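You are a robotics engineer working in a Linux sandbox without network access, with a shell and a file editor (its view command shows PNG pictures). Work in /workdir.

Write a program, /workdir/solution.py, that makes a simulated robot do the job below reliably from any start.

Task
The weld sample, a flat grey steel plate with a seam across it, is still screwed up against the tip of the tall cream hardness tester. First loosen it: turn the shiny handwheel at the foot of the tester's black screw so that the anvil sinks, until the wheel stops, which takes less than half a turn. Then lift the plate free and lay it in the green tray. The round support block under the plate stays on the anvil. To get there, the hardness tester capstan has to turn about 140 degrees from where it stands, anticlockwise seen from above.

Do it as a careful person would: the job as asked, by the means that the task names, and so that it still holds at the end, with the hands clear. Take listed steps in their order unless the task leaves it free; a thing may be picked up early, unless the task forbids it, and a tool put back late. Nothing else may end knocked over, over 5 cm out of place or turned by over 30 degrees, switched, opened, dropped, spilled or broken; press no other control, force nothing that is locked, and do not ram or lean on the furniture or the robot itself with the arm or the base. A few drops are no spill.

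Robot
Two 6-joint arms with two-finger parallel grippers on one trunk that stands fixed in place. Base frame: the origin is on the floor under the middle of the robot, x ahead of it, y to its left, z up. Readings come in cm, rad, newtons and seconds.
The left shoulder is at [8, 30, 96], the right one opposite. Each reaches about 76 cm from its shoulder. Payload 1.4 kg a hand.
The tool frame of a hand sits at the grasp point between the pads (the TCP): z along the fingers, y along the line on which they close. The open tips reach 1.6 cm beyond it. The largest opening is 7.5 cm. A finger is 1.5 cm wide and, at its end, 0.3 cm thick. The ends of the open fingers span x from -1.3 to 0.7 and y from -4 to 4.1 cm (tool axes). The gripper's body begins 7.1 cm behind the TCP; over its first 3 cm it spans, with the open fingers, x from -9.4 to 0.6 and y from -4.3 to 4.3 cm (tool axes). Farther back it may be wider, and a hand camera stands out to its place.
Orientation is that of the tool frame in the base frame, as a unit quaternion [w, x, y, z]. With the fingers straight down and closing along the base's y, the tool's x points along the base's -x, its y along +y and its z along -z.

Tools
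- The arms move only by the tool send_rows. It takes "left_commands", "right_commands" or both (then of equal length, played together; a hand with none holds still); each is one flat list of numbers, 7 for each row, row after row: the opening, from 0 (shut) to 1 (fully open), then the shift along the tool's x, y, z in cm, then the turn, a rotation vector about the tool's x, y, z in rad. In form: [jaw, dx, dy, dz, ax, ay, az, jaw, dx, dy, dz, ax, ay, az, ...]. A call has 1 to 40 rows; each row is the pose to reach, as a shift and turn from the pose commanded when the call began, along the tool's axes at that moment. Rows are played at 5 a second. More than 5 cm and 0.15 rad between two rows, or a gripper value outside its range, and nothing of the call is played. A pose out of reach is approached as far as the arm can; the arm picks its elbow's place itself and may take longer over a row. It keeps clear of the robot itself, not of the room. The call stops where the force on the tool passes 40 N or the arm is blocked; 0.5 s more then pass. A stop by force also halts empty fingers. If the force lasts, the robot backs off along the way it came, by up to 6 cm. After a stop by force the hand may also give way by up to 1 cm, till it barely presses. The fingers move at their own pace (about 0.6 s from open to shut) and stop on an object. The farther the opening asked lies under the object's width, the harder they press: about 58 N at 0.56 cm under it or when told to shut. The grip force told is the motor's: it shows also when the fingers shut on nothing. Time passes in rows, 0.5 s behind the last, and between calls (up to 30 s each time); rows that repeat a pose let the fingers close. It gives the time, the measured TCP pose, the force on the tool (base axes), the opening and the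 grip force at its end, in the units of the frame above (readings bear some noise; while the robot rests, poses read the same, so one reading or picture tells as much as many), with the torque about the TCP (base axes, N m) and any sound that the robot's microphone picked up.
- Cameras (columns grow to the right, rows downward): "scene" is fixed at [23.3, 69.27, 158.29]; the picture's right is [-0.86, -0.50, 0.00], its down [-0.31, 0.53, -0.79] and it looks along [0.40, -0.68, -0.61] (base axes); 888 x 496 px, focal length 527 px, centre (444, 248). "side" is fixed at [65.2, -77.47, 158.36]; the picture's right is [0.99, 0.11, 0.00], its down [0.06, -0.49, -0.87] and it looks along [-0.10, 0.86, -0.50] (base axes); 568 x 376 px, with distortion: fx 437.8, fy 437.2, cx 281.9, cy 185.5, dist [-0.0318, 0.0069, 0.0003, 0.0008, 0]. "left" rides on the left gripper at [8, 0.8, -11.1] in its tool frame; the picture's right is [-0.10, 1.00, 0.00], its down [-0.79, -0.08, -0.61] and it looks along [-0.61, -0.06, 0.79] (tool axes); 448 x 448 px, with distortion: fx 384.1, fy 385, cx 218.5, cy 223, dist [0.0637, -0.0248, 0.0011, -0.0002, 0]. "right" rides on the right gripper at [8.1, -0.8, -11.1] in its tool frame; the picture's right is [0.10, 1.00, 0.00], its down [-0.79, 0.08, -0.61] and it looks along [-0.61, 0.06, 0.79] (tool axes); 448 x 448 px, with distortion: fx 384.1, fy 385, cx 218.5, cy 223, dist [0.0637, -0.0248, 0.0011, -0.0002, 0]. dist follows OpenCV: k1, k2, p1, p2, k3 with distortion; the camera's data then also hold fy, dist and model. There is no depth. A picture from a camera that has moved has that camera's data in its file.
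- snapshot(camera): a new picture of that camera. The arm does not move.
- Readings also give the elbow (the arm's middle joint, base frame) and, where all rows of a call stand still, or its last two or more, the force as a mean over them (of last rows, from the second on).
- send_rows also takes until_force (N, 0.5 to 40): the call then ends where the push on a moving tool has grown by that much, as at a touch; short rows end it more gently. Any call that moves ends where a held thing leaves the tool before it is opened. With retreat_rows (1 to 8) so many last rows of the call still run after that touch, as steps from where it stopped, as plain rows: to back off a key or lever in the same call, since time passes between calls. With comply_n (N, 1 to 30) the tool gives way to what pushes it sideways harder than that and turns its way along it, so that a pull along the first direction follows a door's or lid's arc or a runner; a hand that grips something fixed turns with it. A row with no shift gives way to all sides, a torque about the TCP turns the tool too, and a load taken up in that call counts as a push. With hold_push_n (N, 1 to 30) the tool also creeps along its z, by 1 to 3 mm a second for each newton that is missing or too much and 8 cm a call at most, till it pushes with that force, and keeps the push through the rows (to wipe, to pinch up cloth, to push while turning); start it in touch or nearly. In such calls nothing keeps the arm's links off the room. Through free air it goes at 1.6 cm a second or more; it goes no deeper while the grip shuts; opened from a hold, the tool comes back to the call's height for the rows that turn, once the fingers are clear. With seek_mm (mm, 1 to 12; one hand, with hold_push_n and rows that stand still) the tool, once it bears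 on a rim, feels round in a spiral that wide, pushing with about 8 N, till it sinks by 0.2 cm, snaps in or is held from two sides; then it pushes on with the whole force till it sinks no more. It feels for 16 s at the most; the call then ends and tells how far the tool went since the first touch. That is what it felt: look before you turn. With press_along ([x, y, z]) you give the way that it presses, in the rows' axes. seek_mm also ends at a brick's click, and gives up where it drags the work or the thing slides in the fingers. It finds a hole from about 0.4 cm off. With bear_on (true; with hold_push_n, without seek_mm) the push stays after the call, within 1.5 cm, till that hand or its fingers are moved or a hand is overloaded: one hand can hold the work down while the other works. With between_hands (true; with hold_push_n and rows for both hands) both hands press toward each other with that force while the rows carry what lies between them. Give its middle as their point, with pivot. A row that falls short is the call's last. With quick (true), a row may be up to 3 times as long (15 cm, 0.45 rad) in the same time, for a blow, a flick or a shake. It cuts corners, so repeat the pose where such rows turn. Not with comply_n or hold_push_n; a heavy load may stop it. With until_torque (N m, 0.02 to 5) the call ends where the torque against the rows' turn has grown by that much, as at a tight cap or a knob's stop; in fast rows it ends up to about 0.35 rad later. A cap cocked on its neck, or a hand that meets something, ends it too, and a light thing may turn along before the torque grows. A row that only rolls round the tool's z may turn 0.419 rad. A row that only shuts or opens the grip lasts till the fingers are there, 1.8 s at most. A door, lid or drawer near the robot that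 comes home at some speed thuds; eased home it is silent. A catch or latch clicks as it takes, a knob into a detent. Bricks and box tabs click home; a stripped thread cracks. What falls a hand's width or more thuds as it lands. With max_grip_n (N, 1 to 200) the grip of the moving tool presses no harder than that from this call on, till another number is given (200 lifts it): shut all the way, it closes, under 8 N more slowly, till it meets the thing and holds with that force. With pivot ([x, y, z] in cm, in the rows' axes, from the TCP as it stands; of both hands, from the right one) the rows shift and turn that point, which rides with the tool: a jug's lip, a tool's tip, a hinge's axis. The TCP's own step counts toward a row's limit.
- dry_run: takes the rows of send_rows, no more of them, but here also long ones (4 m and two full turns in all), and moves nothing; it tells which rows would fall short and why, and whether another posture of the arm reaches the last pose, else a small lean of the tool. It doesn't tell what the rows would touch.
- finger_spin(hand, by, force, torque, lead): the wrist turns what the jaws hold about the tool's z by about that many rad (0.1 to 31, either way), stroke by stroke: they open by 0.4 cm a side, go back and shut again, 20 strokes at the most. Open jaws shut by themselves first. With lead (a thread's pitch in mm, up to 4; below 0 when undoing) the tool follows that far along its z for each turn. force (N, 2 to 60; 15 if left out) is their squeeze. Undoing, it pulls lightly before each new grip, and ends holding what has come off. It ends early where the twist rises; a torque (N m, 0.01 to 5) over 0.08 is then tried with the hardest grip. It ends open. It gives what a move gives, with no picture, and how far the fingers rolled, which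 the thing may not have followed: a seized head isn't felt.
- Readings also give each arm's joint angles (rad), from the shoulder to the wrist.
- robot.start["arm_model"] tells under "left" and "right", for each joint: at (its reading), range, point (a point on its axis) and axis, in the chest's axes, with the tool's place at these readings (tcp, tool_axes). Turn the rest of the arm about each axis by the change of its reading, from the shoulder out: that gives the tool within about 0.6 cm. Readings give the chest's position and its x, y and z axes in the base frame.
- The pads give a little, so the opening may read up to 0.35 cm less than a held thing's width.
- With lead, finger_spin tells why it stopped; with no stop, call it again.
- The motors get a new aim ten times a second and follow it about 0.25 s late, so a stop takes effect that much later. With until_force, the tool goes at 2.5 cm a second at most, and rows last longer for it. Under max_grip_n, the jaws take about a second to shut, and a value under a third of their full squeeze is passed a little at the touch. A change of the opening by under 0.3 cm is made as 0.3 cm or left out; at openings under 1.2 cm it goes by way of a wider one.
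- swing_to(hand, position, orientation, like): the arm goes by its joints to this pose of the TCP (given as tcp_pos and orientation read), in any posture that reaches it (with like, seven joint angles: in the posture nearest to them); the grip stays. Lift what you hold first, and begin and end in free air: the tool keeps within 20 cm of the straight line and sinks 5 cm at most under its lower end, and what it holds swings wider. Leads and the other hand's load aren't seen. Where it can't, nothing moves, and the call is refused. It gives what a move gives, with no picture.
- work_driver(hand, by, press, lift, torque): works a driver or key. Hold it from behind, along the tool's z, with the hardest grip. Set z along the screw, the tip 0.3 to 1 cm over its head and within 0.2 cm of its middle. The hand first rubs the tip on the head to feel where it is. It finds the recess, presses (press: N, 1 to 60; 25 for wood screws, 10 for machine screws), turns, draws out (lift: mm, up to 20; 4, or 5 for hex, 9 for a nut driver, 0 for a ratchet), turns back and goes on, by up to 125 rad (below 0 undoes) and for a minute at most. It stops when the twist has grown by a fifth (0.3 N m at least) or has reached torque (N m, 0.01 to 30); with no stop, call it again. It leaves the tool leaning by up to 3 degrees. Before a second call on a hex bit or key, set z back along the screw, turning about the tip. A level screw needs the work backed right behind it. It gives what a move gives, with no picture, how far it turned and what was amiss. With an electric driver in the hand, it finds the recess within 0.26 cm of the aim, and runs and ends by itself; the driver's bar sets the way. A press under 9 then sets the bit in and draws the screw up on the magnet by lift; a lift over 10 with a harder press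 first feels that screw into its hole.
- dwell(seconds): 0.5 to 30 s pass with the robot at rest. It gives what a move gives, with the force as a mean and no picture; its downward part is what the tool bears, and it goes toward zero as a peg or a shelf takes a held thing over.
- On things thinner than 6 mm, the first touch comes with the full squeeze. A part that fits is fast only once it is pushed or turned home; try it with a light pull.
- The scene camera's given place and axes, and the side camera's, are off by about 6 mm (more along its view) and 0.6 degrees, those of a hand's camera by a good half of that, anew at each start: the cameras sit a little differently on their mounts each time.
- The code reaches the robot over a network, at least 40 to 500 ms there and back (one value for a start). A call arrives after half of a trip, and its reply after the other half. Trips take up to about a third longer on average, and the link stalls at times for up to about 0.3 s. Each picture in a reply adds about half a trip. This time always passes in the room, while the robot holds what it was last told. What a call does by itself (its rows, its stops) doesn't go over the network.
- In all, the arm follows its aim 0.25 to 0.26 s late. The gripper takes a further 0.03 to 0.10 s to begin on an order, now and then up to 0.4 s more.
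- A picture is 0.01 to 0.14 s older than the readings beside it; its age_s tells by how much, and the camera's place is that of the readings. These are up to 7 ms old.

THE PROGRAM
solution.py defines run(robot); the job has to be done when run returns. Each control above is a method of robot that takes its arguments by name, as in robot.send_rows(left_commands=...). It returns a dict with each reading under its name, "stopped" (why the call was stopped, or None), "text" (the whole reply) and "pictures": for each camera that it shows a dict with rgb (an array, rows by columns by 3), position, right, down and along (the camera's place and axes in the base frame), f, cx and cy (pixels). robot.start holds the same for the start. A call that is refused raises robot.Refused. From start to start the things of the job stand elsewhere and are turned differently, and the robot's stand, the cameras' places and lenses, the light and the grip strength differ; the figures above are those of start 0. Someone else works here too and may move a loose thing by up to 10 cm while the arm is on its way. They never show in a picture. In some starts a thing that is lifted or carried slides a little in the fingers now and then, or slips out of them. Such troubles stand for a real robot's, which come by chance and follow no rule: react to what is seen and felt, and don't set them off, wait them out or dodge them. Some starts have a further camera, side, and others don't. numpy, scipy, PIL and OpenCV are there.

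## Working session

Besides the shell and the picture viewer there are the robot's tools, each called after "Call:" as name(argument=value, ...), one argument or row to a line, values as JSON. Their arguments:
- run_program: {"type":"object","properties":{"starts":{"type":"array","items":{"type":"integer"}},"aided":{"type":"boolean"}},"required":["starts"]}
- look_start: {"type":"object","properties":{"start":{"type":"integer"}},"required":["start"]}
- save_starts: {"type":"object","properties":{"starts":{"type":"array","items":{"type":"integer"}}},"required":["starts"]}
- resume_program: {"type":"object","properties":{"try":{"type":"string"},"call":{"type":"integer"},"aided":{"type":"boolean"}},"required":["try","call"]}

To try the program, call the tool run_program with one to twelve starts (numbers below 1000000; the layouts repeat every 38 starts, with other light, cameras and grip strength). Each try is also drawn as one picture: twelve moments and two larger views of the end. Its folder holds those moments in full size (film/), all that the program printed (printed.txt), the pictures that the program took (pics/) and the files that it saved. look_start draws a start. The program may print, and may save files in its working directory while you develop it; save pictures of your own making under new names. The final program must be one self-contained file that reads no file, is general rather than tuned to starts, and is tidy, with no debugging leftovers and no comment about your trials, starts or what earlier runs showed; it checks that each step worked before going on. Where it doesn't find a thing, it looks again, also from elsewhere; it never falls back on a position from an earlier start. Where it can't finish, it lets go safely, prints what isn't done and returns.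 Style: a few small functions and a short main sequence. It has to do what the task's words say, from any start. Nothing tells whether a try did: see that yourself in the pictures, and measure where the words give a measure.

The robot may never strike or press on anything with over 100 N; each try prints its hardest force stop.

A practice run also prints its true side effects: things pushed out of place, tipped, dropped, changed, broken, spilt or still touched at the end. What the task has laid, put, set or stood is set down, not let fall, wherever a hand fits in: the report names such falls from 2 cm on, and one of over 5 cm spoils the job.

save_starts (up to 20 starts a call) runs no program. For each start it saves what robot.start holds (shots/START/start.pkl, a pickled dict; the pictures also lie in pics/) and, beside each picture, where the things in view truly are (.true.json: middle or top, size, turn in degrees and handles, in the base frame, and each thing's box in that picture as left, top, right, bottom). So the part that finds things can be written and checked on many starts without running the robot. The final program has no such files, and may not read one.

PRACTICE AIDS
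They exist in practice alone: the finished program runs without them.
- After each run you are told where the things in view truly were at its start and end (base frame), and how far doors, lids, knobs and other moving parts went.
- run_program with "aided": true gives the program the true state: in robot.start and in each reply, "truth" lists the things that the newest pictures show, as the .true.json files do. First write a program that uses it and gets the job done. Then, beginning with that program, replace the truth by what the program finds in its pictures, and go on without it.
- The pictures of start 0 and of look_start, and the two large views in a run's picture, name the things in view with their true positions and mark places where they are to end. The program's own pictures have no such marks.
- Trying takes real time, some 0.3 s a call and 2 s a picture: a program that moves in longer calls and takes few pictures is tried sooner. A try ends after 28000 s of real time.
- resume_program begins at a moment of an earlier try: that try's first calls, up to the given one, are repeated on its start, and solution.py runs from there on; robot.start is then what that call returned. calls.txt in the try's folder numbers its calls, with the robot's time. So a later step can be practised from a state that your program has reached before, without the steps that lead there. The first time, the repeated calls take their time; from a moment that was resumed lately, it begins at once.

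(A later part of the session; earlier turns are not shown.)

```bash
cd /workdir && ls && wc -l a_geom.py b_vision.py c_arm.py d_find.py e_steps.py dbg.py && cat a_geom.py b_vision.py
```

```text
a_geom.py
b_vision.py
brief.sh
build.sh
c_arm.py
cam.py
d_find.py
dbg.py
ds.py
e1.py
e2.py
e3.py
e4.py
e5.py
e6.py
e7.py
e_steps.py
e_steps_v1.py
e_steps_v2.py
exp_open.py
fit1.pkl
fit2.pkl
kin.py
lib.py
lib2.py
m.png
mk.sh
model.txt
mont.py
off.py
pics
runs
shots
show.sh
solution.py
start0
summ.py
t1.py
t10.py
t11.py
t12.py
t13.py
t14.py
t15.py
t16.py
t17.py
t18.py
t19.py
t2.py
t20.py
t21.py
t22.py
t23.py
t3.py
t4.py
t5.py
t6.py
t7.py
t8.py
t9.py
v
vis.py
x1.py
   85 a_geom.py
  220 b_vision.py
  158 c_arm.py
  146 d_find.py
  327 e_steps.py
   92 dbg.py
 1028 total
"""Loosen the hardness tester's handwheel, take out the weld sample and lay it in the green tray.

The left hand turns the wheel by its peg and draws the plate out with level fingers, which alone reach that far.
Level fingers do not fit into the tray, so the plate is set down on the bench and taken again from above.
The joints are soft and have play: before each touch the hand's camera measures where the hand truly is.
Lengths are in cm, poses are 4x4 matrices in the base frame; yaw, pitch, roll and peg angles are in degrees.
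"""
from collections import namedtuple
from copy import copy
from itertools import chain, product

import cv2
import numpy as np
from numpy.linalg import inv, norm
from scipy.spatial.transform import Rotation

BENCH = 86.0            # height of the bench top
TURN = 140              # turn of the wheel down to its stop
SINK = 0.39             # the anvil sinks by this much over that turn
PEG_RADIUS = 5.5        # distance of the wheel's peg from the screw's axis
PLATE_WEIGHT = 8.1      # N
PLATE_WIDTH = 6.0
FULL_OPENING = 7.5


class Unfinished(Exception):
    """A step did not work and cannot be made up for."""


# ---------------------------------------------------------------- poses

def rotation(vector):
    return cv2.Rodrigues(np.asarray(vector, float))[0]


def rotvec(R):
    return Rotation.from_matrix(R).as_rotvec()


def pose(p=(0, 0, 0), R=np.eye(3)):
    T = np.eye(4)
    T[:3, :3], T[:3, 3] = R, p
    return T


def shift(x=0, y=0, z=0):
    return pose((x, y, z))


def flat(x, y, z, yaw=0):
    return pose((x, y, z), rotation([0, 0, np.radians(yaw)]))


def tool(p, yaw, pitch, roll=0):
    """Hand at p whose fingers point along yaw, pitch below the horizon."""
    return pose(p, Rotation.from_euler('ZYZ', [yaw, pitch + 90, roll], degrees=True).as_matrix())


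def heading(vector):
    return np.degrees(np.arctan2(vector[1], vector[0]))


def at(T, points):
    return np.asarray(points, float) @ T[:3, :3].T + T[:3, 3]


def gap(A, B):
    """Shift and rotation vector that lead from A to B."""
    return np.r_[B[:3, 3] - A[:3, 3], rotvec(B[:3, :3] @ A[:3, :3].T)]


def moved(T, step):
    return pose(T[:3, 3] + step[:3], rotation(step[3:]) @ T[:3, :3])


def turned_about(point, R):
    return pose(point - R @ point, R)


def line(A, B, step=2.5, turn=0.1):
    g = gap(A, B)
    n = int(max(norm(g[:3]) / step, norm(g[3:]) / turn)) + 1
    return [moved(A, g * k / n) for k in range(1, n + 1)]


# ---------------------------------------------------------------- shapes of the things

def segment(a, b):
    """Points along a straight edge, each with the edge's direction."""
    a, b = np.array(a, float), np.array(b, float)
    n = max(2, int(norm(b - a) / 0.4))
    return np.c_[a + np.outer((np.arange(n) + 0.5) / n, b - a), np.tile((b - a) / norm(b - a), (n, 1))]


class Box:
    def __init__(self, low, high):
        self.low, self.high = np.array(low, float), np.array(high, float)
        self.corners = np.array(list(product(*zip(low, high))), float)
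        self.all_edges = np.vstack([segment(a, b) for a, b in product(self.corners, self.corners)
                                    if (a < b).sum() == 1 and (a <= b).all()])

    def edges(self, eye):
        return self.all_edges

    def hides(self, points, eye):
        rays = points - eye + 1e-9
        a, b = (self.low + 0.03 - eye) / rays, (self.high - 0.03 - eye) / rays
        return np.maximum(np.minimum(a, b).max(1), 0) < np.minimum(np.maximum(a, b).min(1), 1)


class Cylinder:
    def __init__(self, radius, bottom, top, axis=(0, 0), rims=True):
        self.radius, self.bottom, self.top, self.axis, self.rims = radius, bottom, top, np.array(axis, float), rims

    def edges(self, eye):
        to_eye = eye[:2] - self.axis
        a = np.radians(heading(to_eye)) + np.arccos(min(1, self.radius / norm(to_eye))) * np.array([-1, 1])
        found = [segment([*p, self.bottom], [*p, self.top]) for p in self.axis + self.radius * np.c_[np.cos(a), np.sin(a)]]
        a = np.linspace(0, 2 * np.pi, int(14 * self.radius), endpoint=False)
        ring = self.axis + self.radius * np.c_[np.cos(a), np.sin(a)]
        found += [np.c_[ring, z + 0 * a, -np.sin(a), np.cos(a), 0 * a] for z in (self.bottom, self.top) if self.rims]
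        return np.vstack(found)

    def hides(self, points, eye):
        rays, e = points - eye + 1e-9, eye[:2] - self.axis
        A, B = (rays[:, :2] ** 2).sum(1), rays[:, :2] @ e
        root = np.sqrt(np.maximum(B * B - A * (e @ e - (self.radius - 0.03) ** 2), 0))
        a, b = (self.bottom + 0.03 - eye[2]) / rays[:, 2], (self.top - 0.03 - eye[2]) / rays[:, 2]
        enter, leave = np.maximum((-B - root) / A, np.minimum(a, b)), np.minimum((-B + root) / A, np.maximum(a, b))
        return np.maximum(enter, 0) < np.minimum(leave, 1)


class Shape:
    """Parts whose edges are looked for, and solids that hide those edges."""

    def __init__(self, parts, solids, middle):
        self.parts, self.solids, self.middle = parts, solids, middle

    def outline(self, view, T):
        """Visible edge points of the shape at T: in its own frame, in the picture, and the edges' normals there."""
        eye = at(inv(T), view.T[:3, 3])
        edges = np.vstack([part.edges(eye) for part in self.parts])
        for solid in self.solids:
            edges = edges[~solid.hides(edges[:, :3], eye)]
        pixels = view.project(at(T, edges[:, :3]))
        along = view.project(at(T, edges[:, :3] + 0.01 * edges[:, 3:])) - pixels
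        return edges[:, :3], pixels, along[:, ::-1] * [-1, 1] / (norm(along, axis=1, keepdims=True) + 1e-9)


def peg_at(angle, z=0):
    return at(flat(0, 0, z, angle), [PEG_RADIUS, 0, 0])


def peg_shape(angle, bottom=100.8):
    return Cylinder(0.65, bottom, 105.05, peg_at(angle)[:2])


def tester_shape(sink=0.0, angle=None):
    """Wheel, screw, anvil, block, plate and tip, about the screw's axis; heights count from the floor."""
    parts = [Cylinder(7.5, 99, 100.8), Cylinder(1.65, 101.8, 113.4 - sink, rims=False),
             Cylinder(4, 113.4 - sink, 115.4 - sink), Cylinder(3.2, 115.4 - sink, 118.4 - sink),
             Box((-7.7, -3, 118.4 - sink), (3.3, 3, 120 - sink)),
             Cylinder(0.53, 120.8, 123.5, rims=False), Cylinder(2, 123.5, 127.1)]
    parts += [] if angle is None else [peg_shape(angle)]
    return Shape(parts, parts + [Box((-10.2, -10.5, BENCH), (30, 10.5, 98.4)), Box((-6, -8, 127.2), (30, 8, 160))], (0, 0, 112))


SLAB = Box((-5.5, -3, 0), (5.5, 3, 1.6))
PLATE = Shape([SLAB], [SLAB], (0, 0, 0.8))
TRAY = Shape([Box((-7.9, -5.9, 0.1), (7.9, 5.9, 5.9)), Box((-7.45, -5.45, 0.4), (7.45, 5.45, 5.9))],
             [Box((-7.9, -5.9, 0.1), (7.9, 5.9, 0.4)), Box((-7.9, -5.9, 0.1), (-7.45, 5.9, 5.9)), Box((7.45, -5.9, 0.1), (7.9, 5.9, 5.9)),
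              Box((-7.9, -5.9, 0.1), (7.9, -5.45, 5.9)), Box((-7.9, 5.45, 0.1), (7.9, 5.9, 5.9))], (0, 0, 3))


# ---------------------------------------------------------------- pictures

class View:
    """A picture with its camera's pose T; `free` marks the pixels that count."""

    def __init__(self, picture):
        self.rgb = np.ascontiguousarray(picture['rgb'])
        self.height, self.width = self.rgb.shape[:2]
        self.T = camera_pose(picture)
        self.focal = np.array([picture['f'], picture.get('fy', picture['f'])])
        self.centre = np.array([picture['cx'], picture['cy']]) - 0.5
        self.k1, self.k2 = picture.get('dist', (0, 0))[:2]
        smooth = cv2.GaussianBlur(np.sqrt(self.rgb.astype(np.float32)), (0, 0), 0.9)
        self.slopes = cv2.Sobel(smooth, -1, 1, 0) / 8, cv2.Sobel(smooth, -1, 0, 1) / 8
        self.free = np.ones((self.height, self.width), np.uint8)

    def project(self, points):
        local = (points - self.T[:3, 3]) @ self.T[:3, :3]
        n = local[..., :2] / np.maximum(local[..., 2:], 1e-3)
        r2 = np.minimum((n * n).sum(-1, keepdims=True), 2)
        return n * (1 + self.k1 * r2 + self.k2 * r2 * r2) * self.focal + self.centre

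    def ray(self, pixel):
        return self.T[:3, :3] @ np.r_[(pixel - self.centre) / self.focal, 1]

    def on_level(self, pixel, z):
        ray = self.ray(pixel)
        return self.T[:3, 3] + ray * (z - self.T[2, 3]) / ray[2]

    def silhouette(self, points):
        mask = np.zeros_like(self.free)
        cv2.fillConvexPoly(mask, cv2.convexHull(np.clip(self.project(points), -3000, 3000).round().astype(np.int32)), 1)
        return mask

    def blank(self, points, margin=8):
        self.free[cv2.dilate(self.silhouette(points), np.ones((2 * margin + 1,) * 2, np.uint8)) > 0] = 0

    def only(self, mask):
        view = copy(self)
        view.free = self.free * mask
        return view

    def sees(self, pixels):
        u, v = np.moveaxis(np.clip(pixels, 0, [self.width - 1, self.height - 1]).round().astype(int), -1, 0)
        return (u > 1) & (v > 1) & (u < self.width - 2) & (v < self.height - 2) & (self.free[v, u] > 0)

    def across(self, pixels, normals, offsets):
        """Strength of the edges that run the right way, at offsets along each pixel's normal."""
        spots = (pixels[:, None] + offsets[:, None] * normals[:, None]).astype(np.float32)
        gx, gy = (cv2.remap(slope, spots, None, cv2.INTER_LINEAR) for slope in self.slopes)
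        nx, ny = normals[:, None, :1], normals[:, None, 1:]
        return np.maximum(norm(gx * nx + gy * ny, axis=-1) - norm(gy * nx - gx * ny, axis=-1), 0) * self.sees(spots)

    def edge_maps(self, reach):
        """For twelve directions, how much more of an edge each pixel is than its surroundings; padded for slide()."""
        gx, gy = self.slopes
        maps = []
        for a in np.arange(12) * np.pi / 12:
            c, s = np.cos(a), np.sin(a)
            edge = norm(c * gx + s * gy, axis=-1) - 2 * norm(c * gy - s * gx, axis=-1)
            edge = np.clip(edge / 0.35, 0, 1).astype(np.float32) * self.free
            edge = cv2.GaussianBlur(cv2.dilate(edge, np.ones((3, 3), np.uint8)), (0, 0), 1.5)
            maps.append(np.pad(edge - cv2.blur(edge, (25, 25)), 2 * reach))
        return maps


def camera_pose(picture):
    axes = np.c_[picture['right'], picture['down'], picture['along']]
    return pose(picture['position'], Rotation.from_matrix(axes).as_matrix())


def slide(maps, pixels, normals, reach):
    """Best score of an outline moved by up to `reach` pixels each way, and that move."""
    size = 2 * reach + 1
    scores = np.zeros((size, size), np.float32)
    directions = np.round(np.arctan2(normals[:, 1], normals[:, 0]) / np.pi * 12).astype(int) % 12
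    for (u, v), k in zip(pixels.round().astype(int) + reach, directions):
        if 0 <= u <= maps[k].shape[1] - size and 0 <= v <= maps[k].shape[0] - size:
            scores += maps[k][v:v + size, u:u + size]
    return scores.max(), np.array(np.unravel_index(scores.argmax(), scores.shape))[::-1] - reach


def refine(view, shape, T, prior, spread):
    """Pull the shape's outline onto the picture's edges. Returns the pose, the points that match, and their share."""
    stiffness = np.diag(1 / np.square(spread))
    for reach in (10, 8, 6, 4, 3, 3, 2, 2):
        points, pixels, normals = shape.outline(view, T)
        seen = view.sees(pixels)
        points, pixels, normals = points[seen], pixels[seen], normals[seen]
        if len(points) < 15:
            return T, 0, 0
        offsets = np.arange(-reach, reach + 0.1, 0.5)
        edge = view.across(pixels, normals, offsets)
        before, here, after = edge[:, :-2], edge[:, 1:-1], edge[:, 2:]
        peaks = here * ((here >= after) & (here > before))
        best = np.arange(len(points)), (np.minimum(peaks, 0.6) * np.exp(-(offsets[1:-1] / reach) ** 2)).argmax(1)
        trust = np.clip(peaks[best] / 0.25, 0, 1) ** 2
        bend = np.minimum(before - 2 * here + after, -1e-6)
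        miss = offsets[1:-1][best[1]] + np.clip(0.25 * (before - after) / bend, -0.5, 0.5)[best]
        middle = shift(*shape.middle)

        def nudged(step):
            return moved(T @ middle, step) @ inv(middle)

        J = np.stack([((view.project(at(nudged(d), points)) - pixels) * normals).sum(1) / 1e-4 for d in np.eye(6) * 1e-4], 1)
        step = np.zeros(6)
        for _ in range(4):
            w = 0.3 * trust / (1 + ((miss - J @ step) / (0.25 * reach)) ** 2) ** 2
            step = np.linalg.solve(J.T @ (J * w[:, None]) + stiffness, J.T @ (w * miss) + stiffness @ gap(T @ middle, prior @ middle))
        T = nudged(step)
    matched = (trust * (np.abs(miss - J @ step) < 1)).sum()
    return T, matched, matched / len(points)


def fit(view, shape, guesses, reach=80):
    """Pose of a shape in a hand camera's picture, which may be some cm and degrees off. Returns it and the matched share."""
    maps, eye, trials = view.edge_maps(reach), view.T[:3, 3], []
    for guess, spin, scale in product(guesses, (-0.1, -0.05, 0, 0.05, 0.1), (0.9, 0.95, 1, 1.05, 1.1)):
        sight = at(guess, shape.middle) - eye
        T = pose(sight * (scale - 1)) @ turned_about(eye, rotation(spin * sight / norm(sight))) @ guess
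        _, pixels, normals = shape.outline(view, T)
        score, move = slide(maps, pixels, normals, reach)
        if score > 0 and view.sees(pixels + move).any():
            spot = pixels[view.sees(pixels + move)].mean(0)
            a, b = view.ray(spot), view.ray(spot + move)
            trials.append((score, turned_about(eye, rotation(np.cross(a, b) / norm(a) / norm(b))) @ T, guess))
    trials = [(guesses[0], guesses[0])] + [trial[1:] for trial in sorted(trials, key=lambda trial: -trial[0])[:4]]
    T, _, share = max((refine(view, shape, T, guess, [3, 3, 3, 0.06, 0.06, 0.08]) for T, guess in trials), key=lambda r: r[1])
    return T, share
```

```bash
cd /workdir && cat c_arm.py d_find.py
```

```text
# ---------------------------------------------------------------- arms

class Arm:
    """One arm. `read` is the tool's pose as the motors tell it, `T` as it truly is, `aim` as last commanded."""

    JOINTS = [0, 1, 3, 4, 5, 6]
    STIFFNESS = np.array([80, 80, 80, 10, 10, 10])                      # N m / rad
    FRICTION = np.array([0.007, 0.012, 0.012, 0.008, 0.008, 0.008])     # rad by which a joint trails
    WRIST = shift(-4.4, 0, -24)                                         # most of the play lies here

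    def __init__(self, robot, side):
        self.robot, self.side, start = robot, side, robot.start
        model = start['arm_model'][side]
        self.zero, self.limits, self.points, axes = (np.array(model[k])[self.JOINTS] for k in ('at', 'range', 'point', 'axis'))
        self.axes = axes / norm(axes, axis=1, keepdims=True)
        self.chest = pose(start['chest position'], np.array(start['chest axes']).T)
        self.tcp = pose(model['tcp'], Rotation.from_matrix(np.array(model['tool_axes']).T).as_matrix())
        self.shoulder = at(self.chest, self.points[1])
        self.take(start)
        self.aim = self.home = self.read
        self.mount = inv(self.read) @ camera_pose(start['pictures'][side])
        self.opening, self.error, self.aim_known = FULL_OPENING, np.zeros(6), True

    def take(self, reply):
        orientation = Rotation.from_quat(np.roll(reply[self.side + '_orientation'], -1))
        self.read = pose(reply[self.side + '_tcp_pos'], orientation.as_matrix())
        self.width = reply[self.side + '_width']
        self.joints = np.array(reply[self.side + '_joint angles'])[self.JOINTS]

    @property
    def T(self):
        return moved(self.read @ self.WRIST, self.error) @ inv(self.WRIST)

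    def forward(self, joints):
        """Tool pose and Jacobian."""
        T, axes, points = self.chest, [], []
        for axis, point, turn in zip(self.axes, self.points, joints - self.zero):
            axes.append(T[:3, :3] @ axis)
            points.append(at(T, point))
            T = T @ turned_about(point, rotation(axis * turn))
        T = T @ self.tcp
        return T, np.c_[np.cross(axes, T[:3, 3] - points), axes].T

    def inverse(self, T, joints):
        """Joint angles for a pose as read, and how far they miss it."""
        weights = np.array([1, 1, 1, 20, 20, 20])
        for _ in range(30):
            reached, J = self.forward(joints)
            miss, J = gap(reached, T) * weights, J * weights[:, None]
            if norm(miss) < 0.02:
                break
            step = np.linalg.solve(J.T @ J + np.eye(6), J.T @ miss)
            joints = np.clip(joints + step * min(1, 0.5 / np.abs(step).max()), *self.limits.T)
        return joints, norm(miss)

    def as_read(self, T):
        return moved(T @ self.WRIST, -self.error) @ inv(self.WRIST)

    def sag(self, joints, load):
        """By how much the joints give way to a load (N) in the hand."""
        return self.forward(joints)[1][2] * load / 100 / self.STIFFNESS

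    def margin(self, T, load=0.0):
        """How far the joints stay from their limits and the elbow from its full stretch (rad); below 0 is out of reach."""
        joints, miss = self.inverse(self.as_read(T), self.zero)
        joints = joints + self.sag(joints, load)
        return min(joints[2] - 0.65, *(joints - self.limits[:, 0]), *(self.limits[:, 1] - joints)) - miss

    def first_easy(self, poses, load=0.0, enough=0.07):
        """The first of the poses that is reached with ease, else the easiest."""
        margins = []
        for T in poses:
            margins.append(self.margin(T, load))
            if margins[-1] > enough:
                break
        return poses[np.argmax(margins)]

    def eased(self, T):
        """T with the fingers leaned away from the shoulder as far as it takes to reach it with ease."""
        axis = np.cross(T[:3, 3] - self.shoulder, [0, 0, 1])
        return self.first_easy([moved(T, np.r_[0, 0, 0, axis / norm(axis) * lean]) for lean in np.arange(0, 0.6, 0.05)])

    def play(self, aims, **options):
        """Send poses as rows. Returns why the call was stopped, if it was; the robot then aims at about where it stood."""
        rows = [[self.opening / FULL_OPENING, *gap(np.eye(4), inv(self.aim) @ aim)] for aim in aims]
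        reply = self.robot.send_rows(**{self.side + '_commands': np.ravel(rows).tolist()}, **options)
        self.take(reply)
        self.aim = aims[-1]
        if reply['stopped']:
            sunk = self.sag(self.joints, PLATE_WEIGHT * (self.holds_plate() and self.T[2, 3] > BENCH + 4))
            self.aim = moved(self.read, gap(self.forward(self.joints)[0], self.forward(self.joints + sunk)[0]))
            self.aim_known = False
        return reply['stopped']

    def follow(self, poses, load=0.0, trim=0.0, **options):
        """Go through true poses, leading the joints by their friction and by their sag under a load (N).

        Tells whether the move ran to its end.
        """
        joints, lead, aims = self.inverse(self.read, self.joints)[0], 0, [self.aim]
        for T, weight in zip(poses, np.broadcast_to(load, len(poses))):
            last, joints = joints, self.inverse(self.as_read(T), joints)[0]
            lead = np.clip(lead + 2 * (joints - last), -self.FRICTION, self.FRICTION)
            led = np.clip(joints + lead + self.sag(joints, weight) + trim, *self.limits.T)
            aims += line(aims[-1], self.forward(led)[0], 4.8, 0.145)
        for first in range(1, len(aims), 40):
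            if self.play(aims[first:first + 40], **options):
                return False
        if not (self.aim_known or np.any(load)):
            self.aim, self.aim_known = moved(self.aim, gap(self.forward(joints)[0], self.read)), True
        return True

    def go(self, *targets, step=2.5, **options):
        corners = [self.T, *targets]
        return self.follow([T for A, B in zip(corners, targets) for T in line(A, B, step)], **options)

    def leave(self, *targets):
        """Back out from between things, and more slowly if that is stopped."""
        if not any(self.go(*targets, step=step) for step in (1, 0.5, 0.3)):
            raise Unfinished(f'the {self.side} hand is caught')

    def settle(self, T, step=2.5, load=0.0, tolerance=0.25):
        """Go to T and take out what the joints' friction leaves."""
        self.go(T, step=step, load=load)
        trim = 0
        for _ in range(3):
            if norm(gap(self.T, T)[:3]) < tolerance:
                break
            trim = trim + 0.4 * (self.inverse(self.as_read(T), self.joints)[0] - self.inverse(self.read, self.joints)[0])
            self.follow([T], load, trim)

    def park(self):
        self.error = np.zeros(6)
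        self.go(self.eased(shift(-6, np.copysign(6, self.shoulder[1]), 14) @ self.home))

    def grip(self, opening, **options):
        self.opening = opening
        self.play([self.aim], **options)

    def holds_plate(self):
        return self.opening == 0 and abs(self.width - PLATE_WIDTH) < 0.5

    def view(self):
        """Picture of the hand's camera with the fingers left out."""
        view = View(self.robot.snapshot(camera=self.side)['pictures'][self.side])
        self.read = view.T @ inv(self.mount)
        view.T = self.T @ self.mount
        finger = np.array([(0.5, 0, 1.7), (0.5, 0.4, 1.7), (-0.9, 0, 1.7), (0.7, 2.2, -4), (0.7, 2.5, -6.5), (0.7, 0, -6.5),
                           (-9.4, 0, -6.5)]) + [0, self.width / 2, 0]
        for part in finger, finger * [1, -1, 1], Box((-9, -4.5, -8), (0.7, 4.5, -5.8)).corners:
            view.blank(at(self.T, part))
        return view

    def correct(self, seen, true):
        """A thing that lies at `true` was seen at `seen`: put the difference down to the arm."""
        self.error = gap(self.read @ self.WRIST, true @ inv(seen) @ self.T @ self.WRIST)



# ---------------------------------------------------------------- finding the things

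def search(view, shape, guesses, reach=40):
    """Pose of a shape that stands upright at a known height near one of the guesses. Returns it and the matched share."""
    maps, trials = view.edge_maps(reach), []
    for T in guesses:
        middle = at(T, shape.middle)
        score, move = slide(maps, *shape.outline(view, T)[1:], reach)
        if score > 0:
            spot = view.project(middle)
            trials.append((score, pose(view.on_level(spot + move, middle[2]) - view.on_level(spot, middle[2])) @ T))
    trials = [T for _, T in sorted(trials, key=lambda trial: -trial[0])[:4]] or guesses[:1]
    T, _, share = max((refine(view, shape, T, T, [3, 3, 0.1, 0.005, 0.005, 0.1]) for T in trials), key=lambda r: r[1])
    return T, share


def green(view):
    r, g, b = np.moveaxis(cv2.blur(view.rgb, (3, 3)).astype(float), -1, 0)
    return ((g > 1.25 * r + 6) & (g > 1.08 * b + 4)).astype(np.uint8) * view.free


def grey(view):
    """Pixels without colour that are darker than the bench around them, but not black."""
    rgb = cv2.blur(view.rgb, (3, 3)).astype(np.float32) + 5
    light = rgb.mean(-1)
    bench = cv2.morphologyEx(light, cv2.MORPH_CLOSE, np.ones((121, 121), np.uint8))
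    mask = (light < 0.75 * bench) & (light > 0.2 * bench) & (np.ptp(rgb, axis=-1) < 0.25 * light)
    return cv2.morphologyEx(mask.astype(np.uint8), cv2.MORPH_CLOSE, np.ones((5, 5), np.uint8)) * view.free


def bench_edge(view, tester):
    """The bench's front edge is the straight line before the tester where light turns to dark: its strength, yaw and distance."""
    depth, side = np.meshgrid(np.arange(14, 45, 0.2), np.arange(-60, 20.0), indexing='ij')
    light, trials = np.log(view.rgb.astype(np.float32).mean(-1) + 10), []
    for yaw in np.arange(-15, 15.1):
        frame = flat(*tester[:2, 3], BENCH, yaw)
        front_face_seen = at(inv(frame), view.T[:3, 3])[0] < -depth
        pixels = view.project(at(frame, np.dstack([-depth, side, -2.5 * front_face_seen]))).astype(np.float32)
        strip = cv2.remap(light, pixels, None, cv2.INTER_LINEAR, borderMode=cv2.BORDER_REPLICATE)
        on_top = (strip[:-4] > np.median(strip[:40]) - 0.3) & view.sees(pixels[2:-2])
        drop = (np.tanh((strip[:-4] - strip[4:]) / 0.4) * on_top).mean(1)
        trials.append((drop.max(), yaw, depth[drop.argmax() + 2, 0]))
    return max(trials)


def spot_tray(view):
    """The tray is the largest green patch over the bench within the arms' reach. Returns its pose and the matched share."""
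    patch = green(view) * view.silhouette(Box((40, -75, BENCH), (85, 50, BENCH + 6)).corners)
    count, labels, stats, centres = cv2.connectedComponentsWithStats(cv2.dilate(patch, np.ones((9, 9), np.uint8)))
    if count < 2:
        return None, 0
    largest = 1 + stats[1:, cv2.CC_STAT_AREA].argmax()
    x, y, _ = view.on_level(centres[largest], BENCH + 3)
    view = view.only(labels == largest)
    T, _ = search(view, TRAY, [flat(x, y, BENCH, yaw) for yaw in range(-90, 90, 10)])
    inside, patch = view.silhouette(at(T, TRAY.parts[0].corners)), patch * view.free
    return T, (inside * patch).sum() / (inside.sum() + 5 * (patch > inside).sum() + 1)


def match_tray(view, tray):
    """Move the tray over the bench till its silhouette covers the green pixels. Returns its pose and the overlap."""
    patch = green(view)

    def overlap(T):
        inside = view.silhouette(at(T, TRAY.parts[0].all_edges[::3, :3])) & view.free
        return np.count_nonzero(inside & patch) / (np.count_nonzero(patch) + 0.4 * np.count_nonzero(inside > patch) + 500)

    for step in 3, 1.5, 0.7, 0.7, 0.3:
        moves = np.array(list(product(range(-3, 4), range(-3, 4), [0], (-3, 0, 3)))) * step
        tray = tray @ flat(*max(moves, key=lambda move: overlap(tray @ flat(*move)) - 0.002 * norm(move)))
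    return tray, overlap(tray)


def peg_contrast(view, tester, angles):
    """For each angle of the wheel, how much darker the place of the black peg's upper end is than what lies beside and above it."""
    def covered(radius, bottom, top, axis=(0, 0)):
        return view.silhouette(at(tester, Cylinder(radius, bottom, top, axis).edges(np.array([99, 0, 0]))[:, :3])) > 0

    light, contrasts = np.log(view.rgb.astype(np.float32).mean(-1) + 10), np.zeros(len(angles))
    clear = (view.free > 0) & ~covered(1.95, 101, 112)
    for k, angle in enumerate(angles):
        axis = peg_at(angle)[:2]
        end = covered(0.6, 103.3, 105, axis)
        beside = covered(0.95, 103.3, 105, axis) & ~covered(0.7, 101, 106.5, axis)
        above = covered(0.65, 105, 105.6, axis) & ~covered(0.7, 101, 105.15, axis)
        shades = [light[clear & region] for region in (end, beside, above)]
        if all(map(len, shades)):
            contrasts[k] = ((shades[1].mean() + shades[2].mean()) / 2 - shades[0].mean()) * len(shades[0]) / end.sum()
    return contrasts


def spot_tester(view):
    return search(view, tester_shape(), [flat(x, y, 0) for x in (66, 76, 86) for y in range(-30, 41, 10)])


def best_oblong(view, patch):
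    """The place on the bench at which the patch, seen from above, is most like the plate."""
    grid, trials = np.dstack(np.meshgrid(*[np.arange(-65, 65, 0.5)] * 2, 0.8)), []
    for yaw in range(-90, 90, 10):
        points = at(flat(58, 0, BENCH, yaw), grid)
        from_top = cv2.remap(patch.astype(np.float32), view.project(points).astype(np.float32), None, cv2.INTER_LINEAR)
        score = cv2.blur(from_top, (22, 12)) - cv2.blur(from_top, (34, 24))
        trials.append((score.max(), yaw, *points.reshape(-1, 3)[score.argmax(), :2]))
    _, yaw, x, y = max(trials)
    return flat(x, y, BENCH, yaw)


def spot_plate(view):
    """The plate is the grey oblong on the bench whose edges fit best. Returns its pose and the matched share."""
    patch, trials = grey(view), []
    untried = patch * view.silhouette(Box((42, -66, BENCH), (76, 60, BENCH + 1.6)).corners)
    for _ in range(3):
        guess = best_oblong(view, untried)
        untried[view.silhouette(at(guess, SLAB.corners)) > 0] = 0
        T, share = fit(view, PLATE, [guess @ flat(0, 0, 0, yaw) for yaw in (0, -12, 12)], 20)
        inside = view.silhouette(at(T, SLAB.corners)) > 0
        share *= view.sees(PLATE.outline(view, T)[1]).mean() * np.count_nonzero(patch[inside]) / (np.count_nonzero(inside) + 1)
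        trials.append((flat(*T[:2, 3], BENCH, heading(T[:, 0])), share))
    return max(trials, key=lambda trial: trial[1])


def fixed_views(robot):
    for camera in 'scene', 'side':
        if camera in robot.start['pictures']:
            yield View(robot.snapshot(camera=camera)['pictures'][camera])


def hand_views(arms, pitch=60):
    """Pictures along the bench from over its edge; the hand is parked again before they are used."""
    for arm in arms:
        views = []
        for share_of_the_way in 1.0, 0.6, 0.1:
            arm.go(arm.eased(tool((38, share_of_the_way * arm.home[1, 3], 104), 0, pitch)))
            views.append(arm.view())
        arm.park()
        yield from views[::-1]


def find(name, spot, enough, *views):
    """Look at one picture after another till the thing shows. Returns its pose and that picture."""
    for view in chain(*views):
        T, share = spot(view)
        if share > enough:
            return T, view
    raise Unfinished(f'the {name} was not found')
```

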